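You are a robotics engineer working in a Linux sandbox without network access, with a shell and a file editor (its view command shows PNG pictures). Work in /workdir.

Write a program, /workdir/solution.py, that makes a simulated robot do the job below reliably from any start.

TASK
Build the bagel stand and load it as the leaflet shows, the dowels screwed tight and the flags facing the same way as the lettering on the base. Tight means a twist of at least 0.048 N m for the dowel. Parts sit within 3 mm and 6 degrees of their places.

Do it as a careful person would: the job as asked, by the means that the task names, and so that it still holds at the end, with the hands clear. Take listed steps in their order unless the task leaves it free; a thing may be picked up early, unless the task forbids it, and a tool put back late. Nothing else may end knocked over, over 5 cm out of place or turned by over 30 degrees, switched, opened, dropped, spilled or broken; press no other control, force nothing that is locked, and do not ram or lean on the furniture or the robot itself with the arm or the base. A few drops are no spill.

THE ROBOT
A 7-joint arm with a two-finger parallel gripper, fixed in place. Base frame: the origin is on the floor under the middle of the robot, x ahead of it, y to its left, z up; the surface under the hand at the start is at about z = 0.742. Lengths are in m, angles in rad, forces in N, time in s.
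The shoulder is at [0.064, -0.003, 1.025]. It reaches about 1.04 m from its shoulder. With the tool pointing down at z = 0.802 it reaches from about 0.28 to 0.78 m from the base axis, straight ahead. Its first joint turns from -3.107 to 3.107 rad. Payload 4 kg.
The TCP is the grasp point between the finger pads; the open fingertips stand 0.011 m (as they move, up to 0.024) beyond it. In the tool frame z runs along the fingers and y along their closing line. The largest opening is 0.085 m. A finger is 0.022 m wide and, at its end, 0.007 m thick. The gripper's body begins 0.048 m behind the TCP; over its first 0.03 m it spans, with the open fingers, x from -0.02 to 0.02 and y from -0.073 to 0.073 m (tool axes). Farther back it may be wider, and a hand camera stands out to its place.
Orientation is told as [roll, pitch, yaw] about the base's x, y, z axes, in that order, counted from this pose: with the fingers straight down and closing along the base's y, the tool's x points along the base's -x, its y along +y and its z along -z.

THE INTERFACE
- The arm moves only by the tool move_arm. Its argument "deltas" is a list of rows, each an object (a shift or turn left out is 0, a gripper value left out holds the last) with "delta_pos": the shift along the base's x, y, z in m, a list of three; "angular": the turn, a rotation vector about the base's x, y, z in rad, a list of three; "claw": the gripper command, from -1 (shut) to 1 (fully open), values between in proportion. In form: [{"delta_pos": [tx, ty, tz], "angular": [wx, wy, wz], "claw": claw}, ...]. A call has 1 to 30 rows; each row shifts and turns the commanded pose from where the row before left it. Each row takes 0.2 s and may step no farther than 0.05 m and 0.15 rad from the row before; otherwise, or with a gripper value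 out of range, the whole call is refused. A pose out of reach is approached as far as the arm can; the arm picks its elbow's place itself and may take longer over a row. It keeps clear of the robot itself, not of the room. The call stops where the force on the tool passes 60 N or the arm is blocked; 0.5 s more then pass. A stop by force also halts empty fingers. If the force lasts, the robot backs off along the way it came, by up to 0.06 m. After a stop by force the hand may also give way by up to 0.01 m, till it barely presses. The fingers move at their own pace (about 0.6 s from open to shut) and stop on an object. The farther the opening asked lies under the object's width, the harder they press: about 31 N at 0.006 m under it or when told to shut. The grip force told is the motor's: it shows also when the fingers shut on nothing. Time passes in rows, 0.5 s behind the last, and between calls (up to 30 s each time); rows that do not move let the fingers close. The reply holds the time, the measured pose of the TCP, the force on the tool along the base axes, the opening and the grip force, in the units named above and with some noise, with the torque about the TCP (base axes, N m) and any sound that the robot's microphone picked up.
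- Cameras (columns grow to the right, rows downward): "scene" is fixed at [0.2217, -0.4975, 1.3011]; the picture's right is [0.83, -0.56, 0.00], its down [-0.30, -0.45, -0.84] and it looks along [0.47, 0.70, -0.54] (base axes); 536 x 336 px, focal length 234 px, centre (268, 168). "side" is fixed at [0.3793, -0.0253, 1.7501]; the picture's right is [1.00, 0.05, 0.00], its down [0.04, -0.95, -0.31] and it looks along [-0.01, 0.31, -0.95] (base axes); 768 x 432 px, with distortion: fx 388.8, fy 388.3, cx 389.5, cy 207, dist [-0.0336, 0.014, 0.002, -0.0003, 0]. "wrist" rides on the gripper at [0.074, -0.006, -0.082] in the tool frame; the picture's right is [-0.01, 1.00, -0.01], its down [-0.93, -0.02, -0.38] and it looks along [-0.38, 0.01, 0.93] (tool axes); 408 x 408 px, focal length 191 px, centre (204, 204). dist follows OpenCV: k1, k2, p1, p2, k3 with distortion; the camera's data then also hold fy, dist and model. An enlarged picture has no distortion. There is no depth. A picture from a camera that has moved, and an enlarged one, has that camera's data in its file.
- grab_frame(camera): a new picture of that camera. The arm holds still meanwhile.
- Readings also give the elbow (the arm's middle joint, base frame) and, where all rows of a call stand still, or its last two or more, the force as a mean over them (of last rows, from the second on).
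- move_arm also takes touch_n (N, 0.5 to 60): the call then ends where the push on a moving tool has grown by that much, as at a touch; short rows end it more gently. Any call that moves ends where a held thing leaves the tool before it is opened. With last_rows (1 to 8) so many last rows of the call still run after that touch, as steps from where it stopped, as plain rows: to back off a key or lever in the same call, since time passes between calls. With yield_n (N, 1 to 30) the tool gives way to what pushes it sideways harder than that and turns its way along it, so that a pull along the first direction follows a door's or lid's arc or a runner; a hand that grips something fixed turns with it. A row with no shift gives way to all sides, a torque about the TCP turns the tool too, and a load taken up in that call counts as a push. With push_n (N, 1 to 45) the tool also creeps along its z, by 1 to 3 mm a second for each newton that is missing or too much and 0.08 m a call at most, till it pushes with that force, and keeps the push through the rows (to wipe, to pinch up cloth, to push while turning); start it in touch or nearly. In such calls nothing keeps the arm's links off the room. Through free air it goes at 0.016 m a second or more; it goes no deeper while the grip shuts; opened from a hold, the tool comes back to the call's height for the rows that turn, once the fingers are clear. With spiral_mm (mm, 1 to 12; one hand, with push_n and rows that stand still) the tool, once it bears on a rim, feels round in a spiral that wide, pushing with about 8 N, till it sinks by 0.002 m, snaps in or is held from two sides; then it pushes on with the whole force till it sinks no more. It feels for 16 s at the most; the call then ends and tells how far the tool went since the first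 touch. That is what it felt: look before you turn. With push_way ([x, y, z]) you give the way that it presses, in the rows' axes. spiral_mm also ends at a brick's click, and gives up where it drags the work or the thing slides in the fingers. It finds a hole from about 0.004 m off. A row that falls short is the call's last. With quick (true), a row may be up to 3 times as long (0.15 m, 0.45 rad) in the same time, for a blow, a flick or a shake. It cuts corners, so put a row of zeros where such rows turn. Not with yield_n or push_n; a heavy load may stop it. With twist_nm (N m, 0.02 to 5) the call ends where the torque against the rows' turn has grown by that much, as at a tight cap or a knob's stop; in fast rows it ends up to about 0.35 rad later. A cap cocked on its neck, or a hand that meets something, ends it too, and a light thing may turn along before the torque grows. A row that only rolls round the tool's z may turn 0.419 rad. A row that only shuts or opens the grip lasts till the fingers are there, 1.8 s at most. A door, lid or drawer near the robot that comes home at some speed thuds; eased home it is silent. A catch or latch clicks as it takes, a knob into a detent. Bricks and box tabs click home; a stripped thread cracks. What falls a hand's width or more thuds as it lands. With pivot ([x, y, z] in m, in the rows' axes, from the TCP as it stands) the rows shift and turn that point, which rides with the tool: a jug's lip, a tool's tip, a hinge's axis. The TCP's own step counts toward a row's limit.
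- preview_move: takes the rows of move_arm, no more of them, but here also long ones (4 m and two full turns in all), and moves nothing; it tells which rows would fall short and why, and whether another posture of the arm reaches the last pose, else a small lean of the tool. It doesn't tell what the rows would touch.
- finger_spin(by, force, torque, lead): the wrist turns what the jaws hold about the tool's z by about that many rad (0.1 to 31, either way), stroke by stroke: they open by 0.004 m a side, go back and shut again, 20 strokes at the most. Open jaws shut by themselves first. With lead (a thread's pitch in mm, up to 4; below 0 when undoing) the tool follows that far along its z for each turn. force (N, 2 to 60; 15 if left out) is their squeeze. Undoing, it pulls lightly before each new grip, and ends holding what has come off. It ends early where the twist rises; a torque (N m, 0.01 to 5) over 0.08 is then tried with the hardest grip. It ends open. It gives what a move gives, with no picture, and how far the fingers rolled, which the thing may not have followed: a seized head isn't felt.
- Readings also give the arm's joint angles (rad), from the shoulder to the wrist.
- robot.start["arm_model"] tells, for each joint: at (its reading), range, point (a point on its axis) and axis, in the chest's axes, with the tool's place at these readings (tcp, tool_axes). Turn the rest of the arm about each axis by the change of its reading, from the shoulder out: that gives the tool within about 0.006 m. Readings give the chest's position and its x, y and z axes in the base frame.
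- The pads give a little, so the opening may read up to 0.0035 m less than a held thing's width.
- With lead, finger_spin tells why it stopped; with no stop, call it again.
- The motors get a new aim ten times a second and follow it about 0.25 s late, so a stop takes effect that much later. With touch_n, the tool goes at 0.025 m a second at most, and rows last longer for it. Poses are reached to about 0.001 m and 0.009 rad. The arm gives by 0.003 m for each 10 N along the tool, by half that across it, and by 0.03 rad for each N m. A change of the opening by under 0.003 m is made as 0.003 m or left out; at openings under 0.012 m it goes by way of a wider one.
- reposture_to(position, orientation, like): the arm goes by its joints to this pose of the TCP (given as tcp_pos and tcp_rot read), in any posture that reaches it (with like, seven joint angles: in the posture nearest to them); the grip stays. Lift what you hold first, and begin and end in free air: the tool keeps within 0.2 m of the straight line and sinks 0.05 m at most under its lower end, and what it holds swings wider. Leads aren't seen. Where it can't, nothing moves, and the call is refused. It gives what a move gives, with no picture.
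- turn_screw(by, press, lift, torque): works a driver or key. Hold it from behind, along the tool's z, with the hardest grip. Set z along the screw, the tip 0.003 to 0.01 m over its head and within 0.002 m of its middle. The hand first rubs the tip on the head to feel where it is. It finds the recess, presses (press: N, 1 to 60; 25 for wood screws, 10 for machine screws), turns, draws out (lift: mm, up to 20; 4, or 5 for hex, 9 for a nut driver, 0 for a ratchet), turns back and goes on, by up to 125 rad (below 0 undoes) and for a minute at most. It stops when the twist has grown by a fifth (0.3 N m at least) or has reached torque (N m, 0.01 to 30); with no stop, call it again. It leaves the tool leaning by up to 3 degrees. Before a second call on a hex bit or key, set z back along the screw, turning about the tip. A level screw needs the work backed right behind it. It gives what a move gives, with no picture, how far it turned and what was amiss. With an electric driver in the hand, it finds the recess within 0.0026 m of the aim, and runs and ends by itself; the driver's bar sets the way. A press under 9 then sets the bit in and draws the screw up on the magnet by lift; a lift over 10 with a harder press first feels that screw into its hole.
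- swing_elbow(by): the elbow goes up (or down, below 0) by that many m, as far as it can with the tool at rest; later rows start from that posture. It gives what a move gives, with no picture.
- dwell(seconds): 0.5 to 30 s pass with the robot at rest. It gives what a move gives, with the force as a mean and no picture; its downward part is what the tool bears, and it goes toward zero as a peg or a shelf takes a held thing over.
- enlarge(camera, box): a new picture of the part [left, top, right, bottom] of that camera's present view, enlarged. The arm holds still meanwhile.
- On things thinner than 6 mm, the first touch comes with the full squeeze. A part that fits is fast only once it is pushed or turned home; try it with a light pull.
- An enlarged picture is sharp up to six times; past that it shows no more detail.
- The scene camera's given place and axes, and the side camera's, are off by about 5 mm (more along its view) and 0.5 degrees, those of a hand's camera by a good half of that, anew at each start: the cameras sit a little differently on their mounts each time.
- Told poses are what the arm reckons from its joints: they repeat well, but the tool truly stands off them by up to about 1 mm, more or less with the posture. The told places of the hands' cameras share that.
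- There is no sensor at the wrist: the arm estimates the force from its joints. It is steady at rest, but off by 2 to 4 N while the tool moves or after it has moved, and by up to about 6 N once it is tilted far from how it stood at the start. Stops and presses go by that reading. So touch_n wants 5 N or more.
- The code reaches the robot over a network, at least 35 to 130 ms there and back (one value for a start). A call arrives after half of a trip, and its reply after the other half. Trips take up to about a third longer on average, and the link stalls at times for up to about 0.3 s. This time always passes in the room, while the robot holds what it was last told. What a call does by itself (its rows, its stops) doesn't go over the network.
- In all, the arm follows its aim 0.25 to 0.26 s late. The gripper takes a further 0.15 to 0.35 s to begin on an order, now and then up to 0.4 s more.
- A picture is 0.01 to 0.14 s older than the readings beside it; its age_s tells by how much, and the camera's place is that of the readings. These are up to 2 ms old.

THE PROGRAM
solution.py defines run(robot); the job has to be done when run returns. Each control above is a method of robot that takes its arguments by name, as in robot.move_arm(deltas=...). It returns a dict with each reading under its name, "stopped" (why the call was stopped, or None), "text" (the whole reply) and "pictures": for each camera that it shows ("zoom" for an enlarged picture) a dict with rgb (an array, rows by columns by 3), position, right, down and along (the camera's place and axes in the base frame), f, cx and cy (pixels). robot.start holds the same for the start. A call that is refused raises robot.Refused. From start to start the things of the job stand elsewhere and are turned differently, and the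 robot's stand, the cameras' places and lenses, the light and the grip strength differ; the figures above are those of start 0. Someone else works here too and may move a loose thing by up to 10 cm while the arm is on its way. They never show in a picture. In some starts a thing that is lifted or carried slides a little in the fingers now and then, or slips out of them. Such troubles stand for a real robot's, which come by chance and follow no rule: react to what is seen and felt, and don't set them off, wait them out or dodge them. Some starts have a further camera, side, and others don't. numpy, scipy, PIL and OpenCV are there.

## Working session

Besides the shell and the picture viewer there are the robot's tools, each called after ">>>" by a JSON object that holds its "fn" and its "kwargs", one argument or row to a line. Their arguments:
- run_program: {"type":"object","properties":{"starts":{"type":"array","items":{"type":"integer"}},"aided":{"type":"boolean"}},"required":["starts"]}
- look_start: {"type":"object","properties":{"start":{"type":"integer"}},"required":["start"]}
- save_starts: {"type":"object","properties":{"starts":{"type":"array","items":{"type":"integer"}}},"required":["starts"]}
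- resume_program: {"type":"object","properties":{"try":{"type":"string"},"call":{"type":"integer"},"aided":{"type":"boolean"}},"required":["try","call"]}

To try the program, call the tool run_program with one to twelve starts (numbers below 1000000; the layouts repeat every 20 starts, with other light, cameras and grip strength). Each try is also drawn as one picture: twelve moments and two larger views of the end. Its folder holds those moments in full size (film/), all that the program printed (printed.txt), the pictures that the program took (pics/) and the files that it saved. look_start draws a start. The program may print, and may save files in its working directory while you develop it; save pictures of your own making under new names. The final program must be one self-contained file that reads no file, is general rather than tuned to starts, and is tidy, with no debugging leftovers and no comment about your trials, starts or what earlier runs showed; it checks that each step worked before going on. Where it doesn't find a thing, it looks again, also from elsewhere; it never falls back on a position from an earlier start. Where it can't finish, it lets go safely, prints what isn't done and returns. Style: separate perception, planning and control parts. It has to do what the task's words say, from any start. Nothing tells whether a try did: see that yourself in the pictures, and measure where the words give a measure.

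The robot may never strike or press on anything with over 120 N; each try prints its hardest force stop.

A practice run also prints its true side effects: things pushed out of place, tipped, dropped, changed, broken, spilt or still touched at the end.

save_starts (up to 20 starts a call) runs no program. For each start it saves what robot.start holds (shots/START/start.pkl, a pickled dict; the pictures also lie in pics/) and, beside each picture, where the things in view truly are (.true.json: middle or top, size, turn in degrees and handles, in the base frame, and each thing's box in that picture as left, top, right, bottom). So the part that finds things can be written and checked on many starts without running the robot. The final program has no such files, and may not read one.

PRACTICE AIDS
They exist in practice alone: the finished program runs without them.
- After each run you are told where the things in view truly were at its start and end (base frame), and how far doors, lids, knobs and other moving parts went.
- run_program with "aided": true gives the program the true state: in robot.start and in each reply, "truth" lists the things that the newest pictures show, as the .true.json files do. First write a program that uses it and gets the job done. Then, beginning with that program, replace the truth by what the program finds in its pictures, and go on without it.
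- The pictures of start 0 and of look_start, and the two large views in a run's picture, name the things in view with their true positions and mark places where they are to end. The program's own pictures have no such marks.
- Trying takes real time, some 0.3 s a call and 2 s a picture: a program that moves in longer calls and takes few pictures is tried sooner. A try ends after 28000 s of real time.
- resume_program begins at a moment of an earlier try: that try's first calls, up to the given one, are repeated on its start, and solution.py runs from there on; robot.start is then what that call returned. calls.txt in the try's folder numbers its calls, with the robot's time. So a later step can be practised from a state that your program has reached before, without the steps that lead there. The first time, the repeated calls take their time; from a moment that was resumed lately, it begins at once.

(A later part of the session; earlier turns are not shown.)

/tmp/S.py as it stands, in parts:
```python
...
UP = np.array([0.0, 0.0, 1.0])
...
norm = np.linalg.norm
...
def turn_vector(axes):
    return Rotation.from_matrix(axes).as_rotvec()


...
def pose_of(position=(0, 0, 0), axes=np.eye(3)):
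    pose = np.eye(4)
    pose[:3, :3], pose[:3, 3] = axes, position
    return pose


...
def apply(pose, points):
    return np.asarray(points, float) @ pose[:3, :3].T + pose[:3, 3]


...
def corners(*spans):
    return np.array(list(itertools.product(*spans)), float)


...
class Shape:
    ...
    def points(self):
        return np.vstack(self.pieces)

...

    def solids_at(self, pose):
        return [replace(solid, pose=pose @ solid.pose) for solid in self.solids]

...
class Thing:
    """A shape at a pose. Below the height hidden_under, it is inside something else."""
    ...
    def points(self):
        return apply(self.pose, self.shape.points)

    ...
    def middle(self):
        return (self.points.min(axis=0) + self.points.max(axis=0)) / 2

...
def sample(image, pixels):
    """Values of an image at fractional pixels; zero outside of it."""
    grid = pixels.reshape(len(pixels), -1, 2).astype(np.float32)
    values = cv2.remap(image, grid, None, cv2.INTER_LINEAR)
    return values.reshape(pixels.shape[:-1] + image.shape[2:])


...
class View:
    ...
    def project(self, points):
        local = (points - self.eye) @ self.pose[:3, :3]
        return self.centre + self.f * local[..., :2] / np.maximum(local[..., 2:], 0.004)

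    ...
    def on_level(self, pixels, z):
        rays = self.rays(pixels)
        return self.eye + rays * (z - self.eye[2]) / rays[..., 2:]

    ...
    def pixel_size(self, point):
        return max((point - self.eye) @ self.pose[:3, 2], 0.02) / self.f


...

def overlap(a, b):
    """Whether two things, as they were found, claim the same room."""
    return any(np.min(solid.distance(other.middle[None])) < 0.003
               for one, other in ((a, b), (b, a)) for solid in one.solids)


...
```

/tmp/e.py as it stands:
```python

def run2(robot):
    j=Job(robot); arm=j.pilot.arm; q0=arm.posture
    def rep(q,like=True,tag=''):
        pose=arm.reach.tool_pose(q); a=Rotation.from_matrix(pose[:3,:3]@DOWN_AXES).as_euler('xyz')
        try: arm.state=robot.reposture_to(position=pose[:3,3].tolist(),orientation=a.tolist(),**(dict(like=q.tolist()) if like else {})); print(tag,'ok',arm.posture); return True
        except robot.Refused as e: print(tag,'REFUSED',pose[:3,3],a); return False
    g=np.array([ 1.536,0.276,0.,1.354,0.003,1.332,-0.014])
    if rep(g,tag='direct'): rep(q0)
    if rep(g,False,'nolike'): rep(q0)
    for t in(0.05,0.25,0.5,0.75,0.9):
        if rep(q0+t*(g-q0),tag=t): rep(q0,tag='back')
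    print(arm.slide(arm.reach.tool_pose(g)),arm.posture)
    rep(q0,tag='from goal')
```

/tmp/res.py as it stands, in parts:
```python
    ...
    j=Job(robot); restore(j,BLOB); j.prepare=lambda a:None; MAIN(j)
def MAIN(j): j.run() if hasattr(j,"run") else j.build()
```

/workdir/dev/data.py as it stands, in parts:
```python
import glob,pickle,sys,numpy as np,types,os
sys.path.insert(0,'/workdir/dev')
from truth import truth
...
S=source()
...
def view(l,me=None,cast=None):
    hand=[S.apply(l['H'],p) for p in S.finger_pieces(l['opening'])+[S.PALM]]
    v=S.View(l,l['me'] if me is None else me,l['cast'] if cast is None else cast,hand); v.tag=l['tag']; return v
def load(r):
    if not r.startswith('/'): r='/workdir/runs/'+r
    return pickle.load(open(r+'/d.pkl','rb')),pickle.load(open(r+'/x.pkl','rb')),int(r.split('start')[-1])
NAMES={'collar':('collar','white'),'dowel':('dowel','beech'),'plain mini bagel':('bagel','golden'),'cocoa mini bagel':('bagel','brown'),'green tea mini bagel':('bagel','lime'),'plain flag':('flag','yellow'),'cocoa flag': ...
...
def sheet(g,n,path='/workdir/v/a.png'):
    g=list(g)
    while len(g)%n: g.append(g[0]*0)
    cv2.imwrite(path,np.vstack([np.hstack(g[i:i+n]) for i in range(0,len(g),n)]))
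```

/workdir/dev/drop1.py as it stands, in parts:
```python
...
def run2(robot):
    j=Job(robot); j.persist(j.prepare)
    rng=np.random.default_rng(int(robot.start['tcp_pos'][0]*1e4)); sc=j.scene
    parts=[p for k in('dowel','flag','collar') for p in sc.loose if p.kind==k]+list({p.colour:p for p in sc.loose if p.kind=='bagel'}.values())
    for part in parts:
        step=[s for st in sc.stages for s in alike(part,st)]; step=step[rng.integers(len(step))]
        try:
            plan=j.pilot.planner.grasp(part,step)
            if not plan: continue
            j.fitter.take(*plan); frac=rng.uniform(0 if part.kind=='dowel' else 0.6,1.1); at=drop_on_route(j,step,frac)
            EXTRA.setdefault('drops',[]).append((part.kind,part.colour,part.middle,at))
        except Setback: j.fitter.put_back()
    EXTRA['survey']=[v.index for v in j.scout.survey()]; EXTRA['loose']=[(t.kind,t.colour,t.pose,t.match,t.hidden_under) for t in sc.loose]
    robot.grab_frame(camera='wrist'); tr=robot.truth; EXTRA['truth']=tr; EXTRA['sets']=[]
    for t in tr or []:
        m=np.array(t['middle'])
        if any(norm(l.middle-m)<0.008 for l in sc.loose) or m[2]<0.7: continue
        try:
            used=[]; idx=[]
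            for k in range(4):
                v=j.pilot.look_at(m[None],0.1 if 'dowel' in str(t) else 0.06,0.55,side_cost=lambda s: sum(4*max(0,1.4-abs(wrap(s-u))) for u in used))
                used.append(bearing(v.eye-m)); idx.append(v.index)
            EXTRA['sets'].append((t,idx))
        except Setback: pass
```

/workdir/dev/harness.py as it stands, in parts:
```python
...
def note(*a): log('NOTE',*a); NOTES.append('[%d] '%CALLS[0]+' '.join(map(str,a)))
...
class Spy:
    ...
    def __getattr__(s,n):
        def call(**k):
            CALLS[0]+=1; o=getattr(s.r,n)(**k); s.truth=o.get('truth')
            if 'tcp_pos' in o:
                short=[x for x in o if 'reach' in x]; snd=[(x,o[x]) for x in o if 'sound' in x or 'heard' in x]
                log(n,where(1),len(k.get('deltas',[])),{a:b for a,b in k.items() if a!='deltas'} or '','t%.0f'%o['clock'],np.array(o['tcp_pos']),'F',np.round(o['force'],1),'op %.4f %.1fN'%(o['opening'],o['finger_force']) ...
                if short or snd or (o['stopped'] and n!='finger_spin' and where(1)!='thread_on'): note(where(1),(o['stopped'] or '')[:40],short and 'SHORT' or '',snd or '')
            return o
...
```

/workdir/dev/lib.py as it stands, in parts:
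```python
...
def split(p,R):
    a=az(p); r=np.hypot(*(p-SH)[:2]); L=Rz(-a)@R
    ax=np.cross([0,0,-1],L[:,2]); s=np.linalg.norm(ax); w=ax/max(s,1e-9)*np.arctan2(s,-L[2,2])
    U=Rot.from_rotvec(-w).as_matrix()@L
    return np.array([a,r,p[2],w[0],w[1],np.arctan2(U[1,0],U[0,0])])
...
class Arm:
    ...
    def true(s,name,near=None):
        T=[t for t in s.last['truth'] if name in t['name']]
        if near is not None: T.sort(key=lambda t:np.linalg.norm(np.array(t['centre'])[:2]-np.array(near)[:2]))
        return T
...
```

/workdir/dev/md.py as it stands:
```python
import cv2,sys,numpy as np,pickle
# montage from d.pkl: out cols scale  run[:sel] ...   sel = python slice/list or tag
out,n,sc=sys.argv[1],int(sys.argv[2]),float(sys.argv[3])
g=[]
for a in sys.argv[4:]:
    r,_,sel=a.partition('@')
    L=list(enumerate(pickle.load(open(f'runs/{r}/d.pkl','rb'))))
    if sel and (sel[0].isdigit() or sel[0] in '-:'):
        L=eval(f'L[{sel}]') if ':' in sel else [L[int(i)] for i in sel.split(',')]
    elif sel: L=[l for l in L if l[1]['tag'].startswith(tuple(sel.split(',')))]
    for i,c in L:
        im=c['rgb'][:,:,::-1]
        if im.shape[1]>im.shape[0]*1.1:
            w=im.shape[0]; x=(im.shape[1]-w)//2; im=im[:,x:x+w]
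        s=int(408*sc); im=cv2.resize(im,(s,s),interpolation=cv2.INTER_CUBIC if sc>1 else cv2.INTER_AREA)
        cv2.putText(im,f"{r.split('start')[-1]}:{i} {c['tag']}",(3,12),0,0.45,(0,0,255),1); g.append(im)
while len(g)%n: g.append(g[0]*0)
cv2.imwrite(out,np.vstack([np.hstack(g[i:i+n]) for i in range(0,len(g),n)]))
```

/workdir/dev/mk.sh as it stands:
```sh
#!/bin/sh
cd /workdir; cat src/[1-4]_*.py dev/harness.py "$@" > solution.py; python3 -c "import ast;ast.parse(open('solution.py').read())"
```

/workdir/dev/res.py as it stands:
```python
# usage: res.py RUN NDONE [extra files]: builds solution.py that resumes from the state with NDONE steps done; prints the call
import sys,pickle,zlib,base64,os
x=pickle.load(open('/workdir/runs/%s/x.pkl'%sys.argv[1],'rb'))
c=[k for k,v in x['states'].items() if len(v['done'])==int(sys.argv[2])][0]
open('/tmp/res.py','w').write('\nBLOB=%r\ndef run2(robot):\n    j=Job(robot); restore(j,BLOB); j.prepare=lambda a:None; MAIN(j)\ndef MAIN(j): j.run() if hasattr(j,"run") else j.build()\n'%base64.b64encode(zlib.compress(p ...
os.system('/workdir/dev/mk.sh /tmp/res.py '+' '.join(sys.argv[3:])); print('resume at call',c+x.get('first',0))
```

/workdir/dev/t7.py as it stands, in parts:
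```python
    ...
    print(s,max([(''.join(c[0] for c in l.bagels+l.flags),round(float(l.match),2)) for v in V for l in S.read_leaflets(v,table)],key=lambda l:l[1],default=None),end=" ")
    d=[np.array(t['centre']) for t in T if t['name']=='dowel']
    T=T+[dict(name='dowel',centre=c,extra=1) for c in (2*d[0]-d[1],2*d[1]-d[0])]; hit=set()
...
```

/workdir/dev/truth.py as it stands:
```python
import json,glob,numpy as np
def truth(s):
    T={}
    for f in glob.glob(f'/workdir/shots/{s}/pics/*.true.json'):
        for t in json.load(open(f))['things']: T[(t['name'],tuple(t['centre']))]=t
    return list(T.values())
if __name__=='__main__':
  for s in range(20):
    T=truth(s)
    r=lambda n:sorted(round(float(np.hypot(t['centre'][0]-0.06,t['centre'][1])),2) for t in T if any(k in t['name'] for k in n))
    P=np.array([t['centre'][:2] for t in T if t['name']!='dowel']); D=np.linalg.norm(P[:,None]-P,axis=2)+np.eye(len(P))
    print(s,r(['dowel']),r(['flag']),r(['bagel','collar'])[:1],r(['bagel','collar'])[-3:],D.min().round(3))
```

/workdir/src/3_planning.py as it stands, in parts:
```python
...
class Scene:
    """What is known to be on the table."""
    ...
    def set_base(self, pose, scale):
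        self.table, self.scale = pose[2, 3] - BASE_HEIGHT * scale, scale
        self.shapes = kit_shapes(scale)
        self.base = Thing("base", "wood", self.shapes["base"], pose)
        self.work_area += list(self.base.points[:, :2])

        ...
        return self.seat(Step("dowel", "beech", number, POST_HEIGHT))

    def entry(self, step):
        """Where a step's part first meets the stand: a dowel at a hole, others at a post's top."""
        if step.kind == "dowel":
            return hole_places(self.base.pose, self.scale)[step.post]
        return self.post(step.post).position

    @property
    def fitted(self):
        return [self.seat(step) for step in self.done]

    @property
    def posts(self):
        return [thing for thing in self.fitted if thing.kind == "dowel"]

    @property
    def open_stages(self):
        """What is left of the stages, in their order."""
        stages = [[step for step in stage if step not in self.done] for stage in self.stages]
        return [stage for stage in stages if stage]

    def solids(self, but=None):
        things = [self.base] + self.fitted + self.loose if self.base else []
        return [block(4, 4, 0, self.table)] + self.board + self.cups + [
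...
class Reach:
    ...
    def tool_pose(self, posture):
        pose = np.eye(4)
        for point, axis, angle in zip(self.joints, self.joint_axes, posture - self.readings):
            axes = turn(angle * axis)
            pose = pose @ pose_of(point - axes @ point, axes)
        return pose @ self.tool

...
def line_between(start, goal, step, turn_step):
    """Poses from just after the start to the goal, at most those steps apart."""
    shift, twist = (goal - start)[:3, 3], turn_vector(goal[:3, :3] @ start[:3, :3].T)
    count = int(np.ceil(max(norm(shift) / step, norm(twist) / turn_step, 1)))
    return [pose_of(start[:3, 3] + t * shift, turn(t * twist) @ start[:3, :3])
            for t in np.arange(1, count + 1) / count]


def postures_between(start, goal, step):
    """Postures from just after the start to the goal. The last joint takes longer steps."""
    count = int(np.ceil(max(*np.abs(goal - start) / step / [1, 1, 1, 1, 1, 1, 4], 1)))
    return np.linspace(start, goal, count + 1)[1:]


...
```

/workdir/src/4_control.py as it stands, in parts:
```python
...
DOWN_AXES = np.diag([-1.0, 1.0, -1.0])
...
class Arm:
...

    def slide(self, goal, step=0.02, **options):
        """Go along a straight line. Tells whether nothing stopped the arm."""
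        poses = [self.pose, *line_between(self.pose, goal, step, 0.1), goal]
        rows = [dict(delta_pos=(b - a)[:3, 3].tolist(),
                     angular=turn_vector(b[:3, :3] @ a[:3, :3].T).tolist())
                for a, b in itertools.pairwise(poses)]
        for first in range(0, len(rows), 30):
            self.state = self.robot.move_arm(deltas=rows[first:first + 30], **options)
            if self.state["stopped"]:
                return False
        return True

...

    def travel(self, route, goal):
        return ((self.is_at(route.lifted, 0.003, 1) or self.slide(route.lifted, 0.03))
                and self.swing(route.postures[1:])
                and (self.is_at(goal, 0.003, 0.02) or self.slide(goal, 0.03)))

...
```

```bash
cd /workdir && cat > dev/ed.py <<'E'
class F:
    def __init__(s,n): import glob; s.p=glob.glob('/workdir/src/%d_*.py'%n)[0] if isinstance(n,int) else n; s.s=open(s.p).read()
    def sub(s,a,b,new):
        assert s.s.count(a)==1,(s.s.count(a),a); i=s.s.index(a); j=s.s.index(b,i) if b else len(s.s); s.s=s.s[:i]+new+s.s[j:]
    def rep(s,a,b,n=1):
        assert s.s.count(a)==n,(s.s.count(a),a); s.s=s.s.replace(a,b)
    def __enter__(s): return s
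    def __exit__(s,e,*a):
        if e is None: open(s.p,'w').write(s.s)
E
python3 - <<'E'
import sys; sys.path.insert(0,'dev')
from ed import F
with F(4) as f:
    f.sub("    def slide(self, goal, step=0.02, **options):","    def travel(self",'''    def follow(self, way, **options):
        """Go through closely spaced poses. Tells whether nothing stopped the arm."""
        rows = [dict(delta_pos=(b - a)[:3, 3].tolist(),
                     angular=turn_vector(b[:3, :3] @ a[:3, :3].T).tolist())
                for a, b in itertools.pairwise([self.pose, *way, way[-1]])]
        for first in range(0, len(rows), 30):
            self.state = self.robot.move_arm(deltas=rows[first:first + 30], **options)
            if self.state["stopped"]:
                return False
        return True

    def slide(self, goal, step=0.02, **options):
        return self.follow(line_between(self.pose, goal, step, 0.1), **options)

    def take_posture(self, posture):
        """Go there by the joints or, where that is refused, along the same way in rows."""
        pose = self.reach.tool_pose(posture)
        angles = Rotation.from_matrix(pose[:3, :3] @ DOWN_AXES).as_euler("xyz")
        try:
            self.state = self.robot.reposture_to(
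                position=pose[:3, 3].tolist(), orientation=angles.tolist(), like=posture.tolist())
        except self.robot.Refused:
            way = map(self.reach.tool_pose, postures_between(self.posture, posture, 0.06))
            return self.follow([step for leg in itertools.pairwise([self.pose, *way])
                                for step in line_between(*leg, 0.03, 0.1)])
        return not self.state["stopped"]

    def swing(self, postures):
        return all(self.take_posture(posture)
                   for leg in itertools.pairwise([self.posture, *postures])
                   for posture in postures_between(*leg, 1.2))

''')
with F('dev/harness.py') as f:
    f.rep("CALLS[0]+=1; o=getattr(s.r,n)(**k); s.truth=o.get('truth')","""try: o=getattr(s.r,n)(**k)
            except s.Refused as e: note('REFUSED',n,str(e)[:30]); raise
            CALLS[0]+=1; s.truth=o.get('truth')""")
E
dev/mk.sh dev/drop1.py
```

```text
(no output)
```

>>> {"fn": "run_program", "kwargs": {
  "starts": [42],
  "aided": true
}}

```text
start 42: the program ran to its end; ended at 372 s after 215 calls; force stops 0; side effects: bs flag1 was dropped, not set down; picture: runs/038_start42/film.png
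truly, at the start (base frame, m): collar middle [0.156, 0.401, 0.754], turned 115.0 degrees; plain mini bagel middle [0.131, 0.654, 0.757], turned -62.0 degrees; plain mini bagel middle [0.245, 0.372, 0.757], turned -63.0 degrees; plain mini bagel middle [0.498, 0.415, 0.757], turned 20.0 degrees; plain flag middle [0.467, 0.482, 0.771], turned 157.0 degrees; collar middle [0.073, 0.456, 0.754], turned -65.0 degrees; cocoa mini bagel middle [0.316, 0.655, 0.757], turned -61.0 degrees; cocoa mini bagel middle [0.038, 0.615, 0.757], turned -172.0 degrees; green tea flag middle [0.383, 0.65, 0.771], turned -47.0 degrees; collar middle [0.106, 0.543, 0.754], turned 147.0 degrees; green tea mini bagel middle [0.328, 0.319, 0.757], turned 161.0 degrees; green tea mini bagel middle [0.447, 0.296, 0.757], turned -168.0 degrees; green tea mini bagel middle [0.509, 0.195, 0.757], turned 106.0 degrees; cocoa flag middle [0.433, 0.578, 0.771], turned -131.0 degrees; dowel middle [0.135, 0.775, 0.822], turned -116.0 degrees; dowel middle [0.178, 0.754, 0.822], turned -116.0 degrees
truly, at the end (base frame, m): collar middle [0.268, 0.453, 0.783], turned 124.0 degrees; plain mini bagel middle [0.131, 0.654, 0.757], turned -62.0 degrees; plain mini bagel middle [0.245, 0.372, 0.757], turned -63.0 degrees; plain mini bagel middle [0.175, 0.424, 0.767], turned -78.0 degrees; plain flag middle [0.27, 0.51, 0.8], turned 144.0 degrees; collar middle [0.2, 0.449, 0.754], turned -77.0 degrees; cocoa mini bagel middle [0.356, 0.585, 0.757], turned -107.0 degrees; cocoa mini bagel middle [0.038, 0.615, 0.757], turned -172.0 degrees; green tea flag middle [0.097, 0.537, 0.769], turned 123.0 degrees; collar middle [0.106, 0.543, 0.754], turned 147.0 degrees; green tea mini bagel middle [0.328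, 0.319, 0.757], turned 161.0 degrees; green tea mini bagel middle [0.451, 0.29, 0.757], turned -168.0 degrees; green tea mini bagel middle [0.42, 0.329, 0.767], turned -54.0 degrees; cocoa flag middle [0.351, 0.47, 0.8], turned 156.0 degrees; dowel middle [0.413, 0.563, 0.762], turned -161.0 degrees; dowel middle [0.17, 0.58, 0.752], turned 162.0 degrees
done 0 cpu 23 [1] REFUSED reposture_to it found no way there; nothing; [28] REFUSED reposture_to it found no way there; nothing; [83] let_go   [('heard', 'thud')]; [95] let_go   [('heard', 'thud')]; [107] let_go   [('heard', 'thud')]; [112] SETBACK grasp the part is no longer where it was; [125] let_go   [('heard', 'thud')]; [137] let_go   [('heard', 'thud')]; [173] let_go   [('heard', 'thud')]; [195] let_go   [('heard', 'thud')]; [205] REFUSED reposture_to it found no way there; nothing; [212] CRASH Traceback (most recent call last):
  File "solution.py", line 1996, in run
    try: run2(Spy(robot))
         ~~~~^^^^^^^^^^^^
  File "solution.py", line 2029, in run2
    m=np.array(t['middle'])
               ~^^^^^^^^^^
KeyError: 'middle'
```

```bash
cd /workdir && python3 - <<'E'
import pickle,numpy as np
np.set_printoptions(precision=3,suppress=True)
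x=pickle.load(open('runs/038_start42/x.pkl','rb'))
print(x['truth'][0]); print(x['truth'][-1]); print(len(x['truth']),x['table'])
for k,c,m,at in x['drops']: print(k,c,m,at)
E
tail -2 runs/038_start42/calls.txt | cut -c1-100; python3 dev/md.py v/a.png 3 1 038_start42@survey >/dev/null; python3 - <<'E'
import sys; sys.path.insert(0,'dev')
from data import *
L,x,s=load('038_start42'); sheet([L[i]['rgb'][:,:,::-1] for i in [x['survey'][k] for k in(0,7,8,9)]],2)
E
```

```text
{'name': 'collar', 'centre': [0.268, 0.453, 0.783], 'size': [0.052, 0.052, 0.015], 'yaw': 124.0, 'tilt': 0, 'foot_top_z': [0.775, 0.79]}
{'name': 'dowel', 'centre': [0.17, 0.58, 0.752], 'size': [0.011, 0.011, 0.14], 'yaw': 162.0, 'tilt': 90, 'foot_top_z': [0.745, 0.76]}
16 0.7462619469355692
dowel beech [0.178 0.754 0.823] [0.195 0.655 0.869]
dowel beech [0.225 0.735 0.823] [0.343 0.512 0.865]
dowel beech [0.135 0.774 0.822] [0.295 0.546 0.896]
flag red [0.433 0.578 0.77 ] [0.348 0.471 0.963]
flag green [0.383 0.65  0.771] [0.331 0.468 0.974]
flag yellow [0.467 0.482 0.771] [0.274 0.511 0.964]
collar white [0.156 0.401 0.754] [0.268 0.452 0.927]
collar white [0.073 0.456 0.754] [0.214 0.46  0.908]
bagel brown [0.316 0.655 0.757] [0.306 0.519 0.92 ]
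bagel lime [0.509 0.196 0.757] [0.397 0.364 0.917]
bagel golden [0.498 0.416 0.757] [0.212 0.482 0.93 ]
211 362.7 s enlarge
212 372.0 s grab_frame
```

View /workdir/v/a.png

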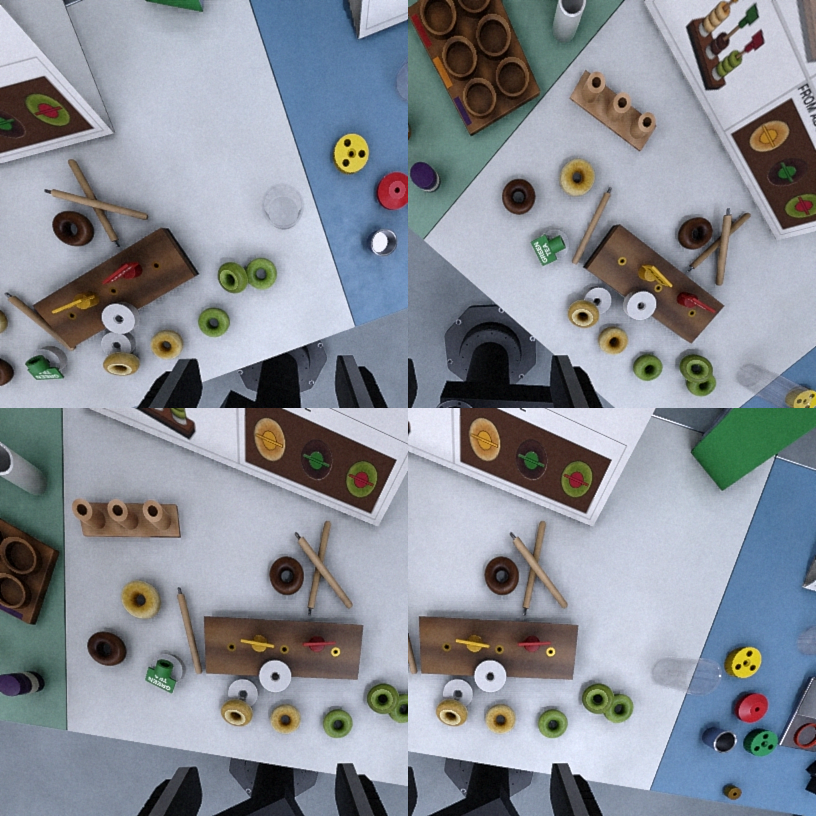

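```bash
cd /workdir && python3 - <<'E'
import sys,pickle; sys.path.insert(0,'dev')
from ed import F
with F('dev/drop1.py') as f:
    f.rep("    EXTRA['survey']=","    MAIN(j)\ndef MAIN(j):\n    robot=j.robot; sc=j.scene\n    EXTRA['survey']=")
    f.rep("t['middle']","t['centre']")
s=open('dev/drop1.py').read(); open('/tmp/e.py','w').write('\n'+s[s.index('def MAIN'):])
E
python3 dev/res.py 038_start42 0 /tmp/e.py
```

```text
resume at call 39
```

>>> {"fn": "resume_program", "kwargs": {
  "try": "038_start42",
  "call": 212,
  "aided": true
}}

```text
start 42: the program ran to its end; ended at 469 s after 68 calls; force stops 0; side effects: bs collar1 was dropped, not set down; picture: runs/039_start42/film.png
truly, at the start (base frame, m): collar middle [0.156, 0.401, 0.754], turned 115.0 degrees; plain mini bagel middle [0.131, 0.654, 0.757], turned -62.0 degrees; plain mini bagel middle [0.245, 0.372, 0.757], turned -63.0 degrees; plain mini bagel middle [0.498, 0.415, 0.757], turned 20.0 degrees; plain flag middle [0.467, 0.482, 0.771], turned 157.0 degrees; collar middle [0.073, 0.456, 0.754], turned -65.0 degrees; cocoa mini bagel middle [0.316, 0.655, 0.757], turned -61.0 degrees; cocoa mini bagel middle [0.038, 0.615, 0.757], turned -172.0 degrees; green tea flag middle [0.383, 0.65, 0.771], turned -47.0 degrees; collar middle [0.106, 0.543, 0.754], turned 147.0 degrees; green tea mini bagel middle [0.328, 0.319, 0.757], turned 161.0 degrees; green tea mini bagel middle [0.447, 0.296, 0.757], turned -168.0 degrees; green tea mini bagel middle [0.509, 0.195, 0.757], turned 106.0 degrees; cocoa flag middle [0.433, 0.578, 0.771], turned -131.0 degrees; dowel middle [0.135, 0.775, 0.822], turned -116.0 degrees; dowel middle [0.178, 0.754, 0.822], turned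 -116.0 degrees
truly, at the end (base frame, m): collar middle [0.268, 0.453, 0.783], turned 125.0 degrees; plain mini bagel middle [0.131, 0.654, 0.757], turned -62.0 degrees; plain mini bagel middle [0.245, 0.372, 0.757], turned -63.0 degrees; plain mini bagel middle [0.152, 0.483, 0.757], turned 64.0 degrees; plain flag middle [0.286, 0.504, 0.8], turned 147.0 degrees; collar middle [0.206, 0.445, 0.754], turned -75.0 degrees; cocoa mini bagel middle [0.316, 0.661, 0.757], turned -63.0 degrees; cocoa mini bagel middle [0.038, 0.615, 0.757], turned -172.0 degrees; green tea flag middle [0.401, 0.679, 0.762], turned -34.0 degrees; collar middle [0.106, 0.543, 0.754], turned 147.0 degrees; green tea mini bagel middle [0.328, 0.319, 0.757], turned 161.0 degrees; green tea mini bagel middle [0.449, 0.293, 0.757], turned -168.0 degrees; green tea mini bagel middle [0.425, 0.324, 0.769], turned -73.0 degrees; cocoa flag middle [0.347, 0.471, 0.8], turned 157.0 degrees; dowel middle [0.338, 0.623, 0.752], turned -39.0 degrees; dowel middle [0.195, 0.655, 0.817], turned -130.0 degrees
done 0 cpu 9 [10] REFUSED reposture_to it found no way there; nothing
```

```bash
cd /workdir && dev/mk.sh dev/drop1.py
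```

```text
(no output)
```

>>> {"fn": "run_program", "kwargs": {
  "starts": [43,44,45],
  "aided": true
}}

```text
start 43: the program ran to its end; ended at 463 s after 255 calls; force stops 0; side effects: bs flag1 was dropped, not set down; picture: runs/040_start43/film.png
truly, at the start (base frame, m): collar middle [0.683, 0.342, 0.739], turned -19.0 degrees; plain mini bagel middle [0.468, 0.236, 0.742], turned -167.0 degrees; plain mini bagel middle [0.303, 0.37, 0.742], turned -121.0 degrees; plain mini bagel middle [0.214, 0.479, 0.742], turned 19.0 degrees; plain flag middle [0.545, 0.596, 0.756], turned -96.0 degrees; collar middle [0.447, 0.622, 0.739], turned 12.0 degrees; cocoa mini bagel middle [0.159, 0.569, 0.742], turned -71.0 degrees; cocoa mini bagel middle [0.823, 0.405, 0.742], turned 69.0 degrees; green tea flag middle [0.603, 0.329, 0.756], turned 1.0 degrees; collar middle [0.405, 0.281, 0.739], turned -72.0 degrees; green tea mini bagel middle [0.603, 0.481, 0.742], turned -102.0 degrees; green tea mini bagel middle [0.077, 0.53, 0.742], turned -44.0 degrees; green tea mini bagel middle [0.645, 0.212, 0.742], turned -90.0 degrees; cocoa flag middle [0.79, 0.468, 0.756], turned 123.0 degrees; dowel middle [0.251, 0.646, 0.806], turned -113.0 degrees; dowel middle [0.294, 0.628, 0.806], turned -113.0 degrees
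truly, at the end (base frame, m): collar middle [0.47, 0.365, 0.767], turned -11.0 degrees; plain mini bagel middle [0.468, 0.236, 0.742], turned -167.0 degrees; plain mini bagel middle [0.264, 0.411, 0.742], turned -27.0 degrees; plain mini bagel middle [0.214, 0.479, 0.742], turned 19.0 degrees; plain flag middle [0.331, 0.426, 0.742], turned -15.0 degrees; collar middle [0.447, 0.622, 0.739], turned 12.0 degrees; cocoa mini bagel middle [0.385, 0.378, 0.754], turned -119.0 degrees; cocoa mini bagel middle [0.823, 0.405, 0.742], turned 69.0 degrees; green tea flag middle [0.385, 0.524, 0.784], turned 64.0 degrees; collar middle [0.362, 0.303, 0.739], turned -61.0 degrees; green tea mini bagel middle [0.603, 0.481, 0.742], turned -102.0 degrees; green tea mini bagel middle [0.141, 0.493, 0.742], turned -41.0 degrees; green tea mini bagel middle [0.645, 0.212, 0.742], turned -90.0 degrees; cocoa flag middle [0.565, 0.415, 0.756], turned 128.0 degrees; dowel middle [0.371, 0.604, 0.737], turned 132.0 degrees; dowel middle [0.419, 0.576, 0.737], turned 96.0 degrees
done 0 cpu 26 [64] SETBACK grasp the part is no longer where it was; [76] let_go   [('heard', 'thud')]; [88] let_go   [('heard', 'thud')]; [100] let_go   [('heard', 'thud')]; [112] let_go   [('heard', 'thud')]; [131] grasp stopped in row 11: the force on the tool  ; [131] SETBACK grasp the fingers met something on their way down; [146] let_go   [('heard', 'thud')]; [151] SETBACK grasp the part is no longer where it was; [181] let_go   [('heard', 'thud')]

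start 44: the program ran to its end; ended at 532 s after 314 calls; force stops 0; side effects: bs flag0 was dropped, not set down; picture: runs/040_start44/film.png
truly, at the start (base frame, m): collar middle [0.22, 0.518, 0.748], turned -107.0 degrees; plain mini bagel middle [0.322, 0.379, 0.751], turned 86.0 degrees; plain mini bagel middle [0.134, 0.556, 0.751], turned 140.0 degrees; plain mini bagel middle [0.219, 0.418, 0.751], turned -154.0 degrees; plain flag middle [0.502, 0.312, 0.765], turned 39.0 degrees; collar middle [0.504, 0.104, 0.748], turned 134.0 degrees; cocoa mini bagel middle [0.373, 0.229, 0.751], turned -122.0 degrees; cocoa mini bagel middle [0.182, 0.615, 0.751], turned -120.0 degrees; green tea flag middle [0.719, 0.424, 0.765], turned 141.0 degrees; collar middle [0.632, 0.34, 0.748], turned -180.0 degrees; green tea mini bagel middle [0.543, 0.442, 0.751], turned -170.0 degrees; green tea mini bagel middle [0.268, 0.652, 0.751], turned 20.0 degrees; green tea mini bagel middle [0.495, 0.231, 0.751], turned 177.0 degrees; cocoa flag middle [0.333, 0.291, 0.765], turned 119.0 degrees; dowel middle [0.346, 0.726, 0.816], turned -151.0 degrees; dowel middle [0.373, 0.684, 0.816], turned -151.0 degrees
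truly, at the end (base frame, m): collar middle [0.263, 0.445, 0.748], turned 14.0 degrees; plain mini bagel middle [0.319, 0.379, 0.751], turned 87.0 degrees; plain mini bagel middle [0.134, 0.556, 0.751], turned 140.0 degrees; plain mini bagel middle [0.283, 0.457, 0.766], turned -169.0 degrees; plain flag middle [0.395, 0.481, 0.793], turned 121.0 degrees; collar middle [0.331, 0.462, 0.765], turned -26.0 degrees; cocoa mini bagel middle [0.374, 0.371, 0.751], turned -134.0 degrees; cocoa mini bagel middle [0.182, 0.615, 0.751], turned -120.0 degrees; green tea flag middle [0.413, 0.436, 0.793], turned 133.0 degrees; collar middle [0.45, 0.4, 0.776], turned -12.0 degrees; green tea mini bagel middle [0.543, 0.442, 0.751], turned -170.0 degrees; green tea mini bagel middle [0.414, 0.435, 0.829], turned -2.0 degrees; green tea mini bagel middle [0.495, 0.231, 0.751], turned 177.0 degrees; cocoa flag middle [0.375, 0.315, 0.75], turned 110.0 degrees; dowel middle [0.432, 0.54, 0.746], turned 57.0 degrees; dowel middle [0.55, 0.568, 0.746], turned 24.0 degrees
done 0 cpu 24 [53] let_go   [('heard', 'thud')]; [54]    [('heard', 'thud')]; [64] let_go   [('heard', 'thud')]; [86] let_go   [('heard', 'thud')]; [98] let_go   [('heard', 'thud')]; [110] let_go   [('heard', 'thud')]; [134] let_go   [('heard', 'thud')]; [255] REFUSED reposture_to it found no way there; nothing

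start 45: the program ran to its end; ended at 523 s after 288 calls; force stops 0; side effects: bs bagel20 was dropped, not set down; picture: runs/040_start45/film.png
truly, at the start (base frame, m): collar middle [0.45, 0.659, 0.757], turned -4.0 degrees; plain mini bagel middle [0.518, 0.48, 0.76], turned -102.0 degrees; plain mini bagel middle [0.255, 0.386, 0.76], turned -125.0 degrees; plain mini bagel middle [0.619, 0.374, 0.76], turned -13.0 degrees; plain flag middle [0.741, 0.229, 0.774], turned -1.0 degrees; collar middle [0.338, 0.273, 0.757], turned -39.0 degrees; cocoa mini bagel middle [0.514, 0.119, 0.76], turned 165.0 degrees; cocoa mini bagel middle [0.649, 0.214, 0.76], turned -67.0 degrees; green tea flag middle [0.83, 0.223, 0.774], turned -31.0 degrees; collar middle [0.489, 0.196, 0.757], turned 122.0 degrees; green tea mini bagel middle [0.681, 0.044, 0.76], turned 117.0 degrees; green tea mini bagel middle [0.752, 0.164, 0.76], turned -172.0 degrees; green tea mini bagel middle [0.344, 0.415, 0.76], turned -108.0 degrees; cocoa flag middle [0.705, 0.299, 0.774], turned 99.0 degrees; dowel middle [0.343, 0.614, 0.825], turned -116.0 degrees; dowel middle [0.39, 0.59, 0.825], turned -116.0 degrees
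truly, at the end (base frame, m): collar middle [0.45, 0.659, 0.757], turned -4.0 degrees; plain mini bagel middle [0.459, 0.406, 0.789], turned -94.0 degrees; plain mini bagel middle [0.255, 0.386, 0.76], turned -125.0 degrees; plain mini bagel middle [0.619, 0.374, 0.76], turned -13.0 degrees; plain flag middle [0.397, 0.427, 0.76], turned -131.0 degrees; collar middle [0.418, 0.287, 0.757], turned 40.0 degrees; cocoa mini bagel middle [0.451, 0.269, 0.77], turned 92.0 degrees; cocoa mini bagel middle [0.649, 0.214, 0.76], turned -67.0 degrees; green tea flag middle [0.544, 0.36, 0.803], turned -41.0 degrees; collar middle [0.515, 0.213, 0.757], turned 153.0 degrees; green tea mini bagel middle [0.536, 0.263, 0.789], turned 148.0 degrees; green tea mini bagel middle [0.752, 0.164, 0.76], turned -172.0 degrees; green tea mini bagel middle [0.344, 0.415, 0.76], turned -108.0 degrees; cocoa flag middle [0.432, 0.218, 0.76], turned 111.0 degrees; dowel middle [0.405, 0.24, 0.755], turned -90.0 degrees; dowel middle [0.382, 0.598, 0.825], turned -117.0 degrees
done 0 cpu 23 [65] SETBACK grasp the part is no longer where it was; [77] let_go   [('heard', 'thud')]; [89] let_go   [('heard', 'thud')]; [101] let_go   [('heard', 'thud')]; [108] grasp stopped in row 3: the force on the tool   ; [108] SETBACK grasp the fingers met something on their way down; [148] let_go   [('heard', 'thud')]; [171] let_go   [('heard', 'thud')]; [200] let_go   [('heard', 'thud')]
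```

```bash
cd /workdir && python3 - <<'E'
import sys; sys.path.insert(0,'dev')
from data import *
g=[]
for r in('039_start42','040_start43','040_start44','040_start45'):
    L,x,s=load(r)
    for t,idx in x['sets']:
        v=view(L[idx[0]]); im=cv2.resize(np.clip(v.rgb*255,0,255).astype(np.uint8)[:,:,::-1],(190,190),interpolation=cv2.INTER_AREA); cv2.putText(im,'%d %s %d'%(s,t['name'].replace('mini ',''),t['tilt']),(2,12),0,0.4,(255,0,0),1); g.append(im)
sheet(g,7); print(len(g))
E
```

```text
30
```

View /workdir/v/a.png

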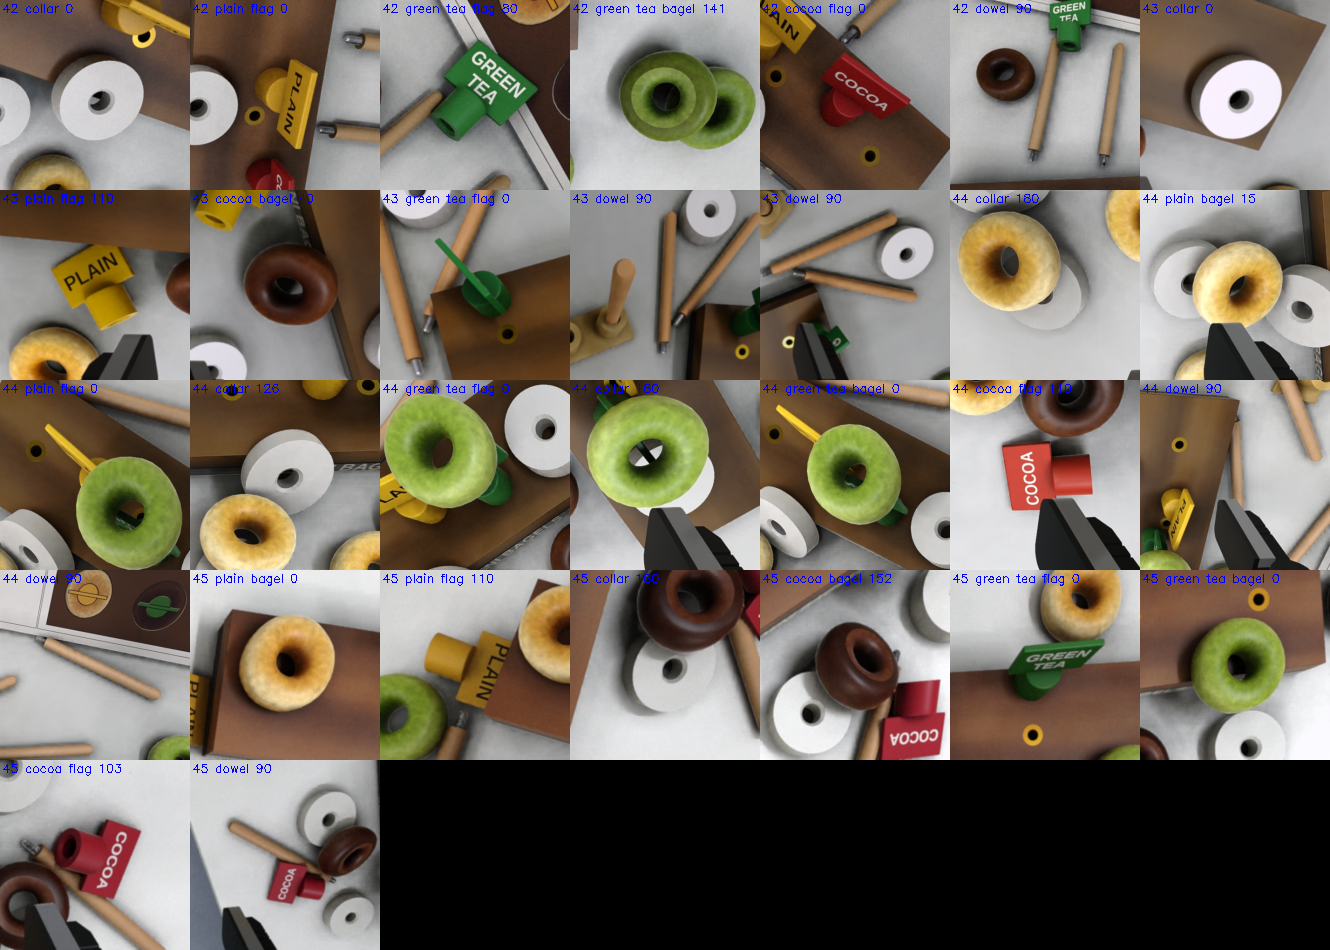

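```bash
cd /workdir && python3 - <<'E'
import glob,json,collections
c=collections.Counter()
for f in glob.glob('shots/*/pics/000_scene.true.json'):
    d=json.load(open(f)); d=d if isinstance(d,list) else d.get('things',d)
    for t in d: c[(t['name'].split()[-1],t.get('tilt'))]+=1
print(c)
E
python3 - <<'E'
import sys; sys.path.insert(0,'/workdir/dev')
from ed import F
with F(1) as f:
    f.rep('''    def solids_at(self, pose):''','''    @property
    def middle(self):
        return (self.bottom + self.height / 2) * UP

    def distance(self, points):
        outer = np.min([solid.distance(points) for solid in self.solids], axis=0)
        return np.maximum(outer, self.bore - norm(points[:, :2], axis=1)) if self.bore else outer

    def solids_at(self, pose):''')
    f.rep("return (self.points.min(axis=0) + self.points.max(axis=0)) / 2","return apply(self.pose, self.shape.middle)")
with F(2) as f:
    f.rep('''def overlap(a, b):''','''def stray_mask(view, colour, base):
    """Where a view shows something of a part's colour that is neither the table nor the base."""
    mask = view.mask(colour) * view.free
    if colour == "white":
        width = 2 * int(0.012 / view.pixel_size(view.on_level(view.centre * 0 + 204, base.position[2]))) + 1
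        steps = cv2.morphologyEx(view.rgb, cv2.MORPH_GRADIENT, np.ones((3, 3))).mean(axis=2)
        edges = (steps > max(3 * np.median(steps), 0.03)) * view.free
        return mask * cv2.morphologyEx(edges, cv2.MORPH_CLOSE,
                                       cv2.getStructuringElement(cv2.MORPH_ELLIPSE, (width,) * 2))
    return mask


def probes(shape, count=40):
    """Points all through a shape and points just round it, from its middle."""
    low, high = shape.points.min(axis=0) - 0.01, shape.points.max(axis=0) + 0.01
    cloud = low + (high - low) * (np.outer(np.arange(9000), [0.819173, 0.671044, 0.549700]) % 1)
    gaps = shape.distance(cloud)
    return [cloud[chosen][:count] - shape.middle
            for chosen in (gaps < -0.001, (gaps > 0.004) & (gaps < 0.009))]


def tumbled_candidates(views, part, base, low, high, most):
    """The likeliest poses, turned any way, of a part whose middle lies between two corners.

    Random poses are scored by how the part's colour fills them; the best are varied further.
    """
    random = np.random.default_rng(0)
    masks = [np.dstack([cv2.blur(stray_mask(view, part.colour, base), (3, 3)), view.free])
             for view in views]
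    inside, around = probes(part.shape)

    def filled(points):
        total = sum(sample(mask, view.project(points)) for view, mask in zip(views, masks))
        return (total[..., 0] / np.maximum(total[..., 1], 2)) ** 2 * (points[..., 2] > low[2])

    seeds = random.uniform(low, high, (300, 500, 3))
    seeds = seeds[filled(seeds) > 0.5]
    if not len(seeds):
        return []
    places = random.choice(seeds, 8000)
    turns = Rotation.from_quat(random.normal(size=(len(places), 4)))
    places = places - turns.apply(random.choice(inside, len(places)))
    for step in (0.008, 0.006, 0.005, 0.004, 0.003, 0.002, 0.0015, 0.001, 0):
        axes = turns.as_matrix()
        inner, outer = [filled(places[:, None] + cloud @ axes.mT).mean(axis=1)
                        for cloud in (inside, around)]
        order = np.argsort(0.7 * outer - inner)
        niches = np.hstack([places / 0.03, axes[:, 2] * 0 + axes[:, :, 2] / 0.6]).round()[order]
        best = order[np.sort(np.unique(niches, axis=0, return_index=True)[1])[:120]]
        parents = np.repeat(best, 20)
        noise = random.normal(size=(len(parents), 6)) * step * (np.arange(len(parents)) % 20 > 0)[:, None]
        kept = [replace(part, pose=pose_of(places[k] - axes[k] @ part.shape.middle, axes[k]),
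                        match=inner[k] - 0.7 * outer[k]) for k in best]
        places = places[parents] + noise[:, :3]
        turns = Rotation.from_rotvec(noise[:, 3:] / norm(inside, axis=1).mean()) * turns[parents]
    return kept[:most]


def overlap(a, b):''')
E
cat > dev/t10.py <<'E'
import sys,time; sys.path.insert(0,'/workdir/dev')
from data import *
np.set_printoptions(precision=3,suppress=True,linewidth=200)
def scene(x):
    sc=S.Scene(); sc.set_base(x['pose'],x['scale']); sc.loose=[S.Thing(k,c,sc.shapes[k],p,m,h) for k,c,p,m,h in x.get('loose',[])]; return sc
SETS=('039_start42','040_start43','040_start44','040_start45')
if __name__=='__main__':
  g=[]
  for r in SETS:
    L,x,s=load(r); sc=scene(x)
    for t,idx in x['sets']:
        k,c=NAMES[t['name']]; v=view(L[idx[1]])
        m=S.stray_mask(v,c,sc.base)
        im=np.clip(v.rgb*255,0,255).astype(np.uint8)[:,:,::-1].copy(); im[m>0.5]=im[m>0.5]*0.5+np.array([127,0,127])
        im=cv2.resize(im,(170,170),interpolation=cv2.INTER_AREA); cv2.putText(im,'%d %s'%(s,c),(2,12),0,0.4,(255,0,0),1); g.append(im)
  sheet(g,8)
E
python3 -c "import numpy,scipy,cv2,sys;print(numpy.__version__,scipy.__version__,cv2.__version__,sys.version)"; python3 dev/t10.py
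```

```text
Counter({('bagel', 0): 320, ('collar', 0): 120, ('flag', 0): 120, ('dowel', 3): 78, ('dowel', 4): 2})
2.3.5 1.16.1 4.12.0 3.13.15 (main, Aug  5 2026, 12:25:43) [GCC 15.3.0]
```

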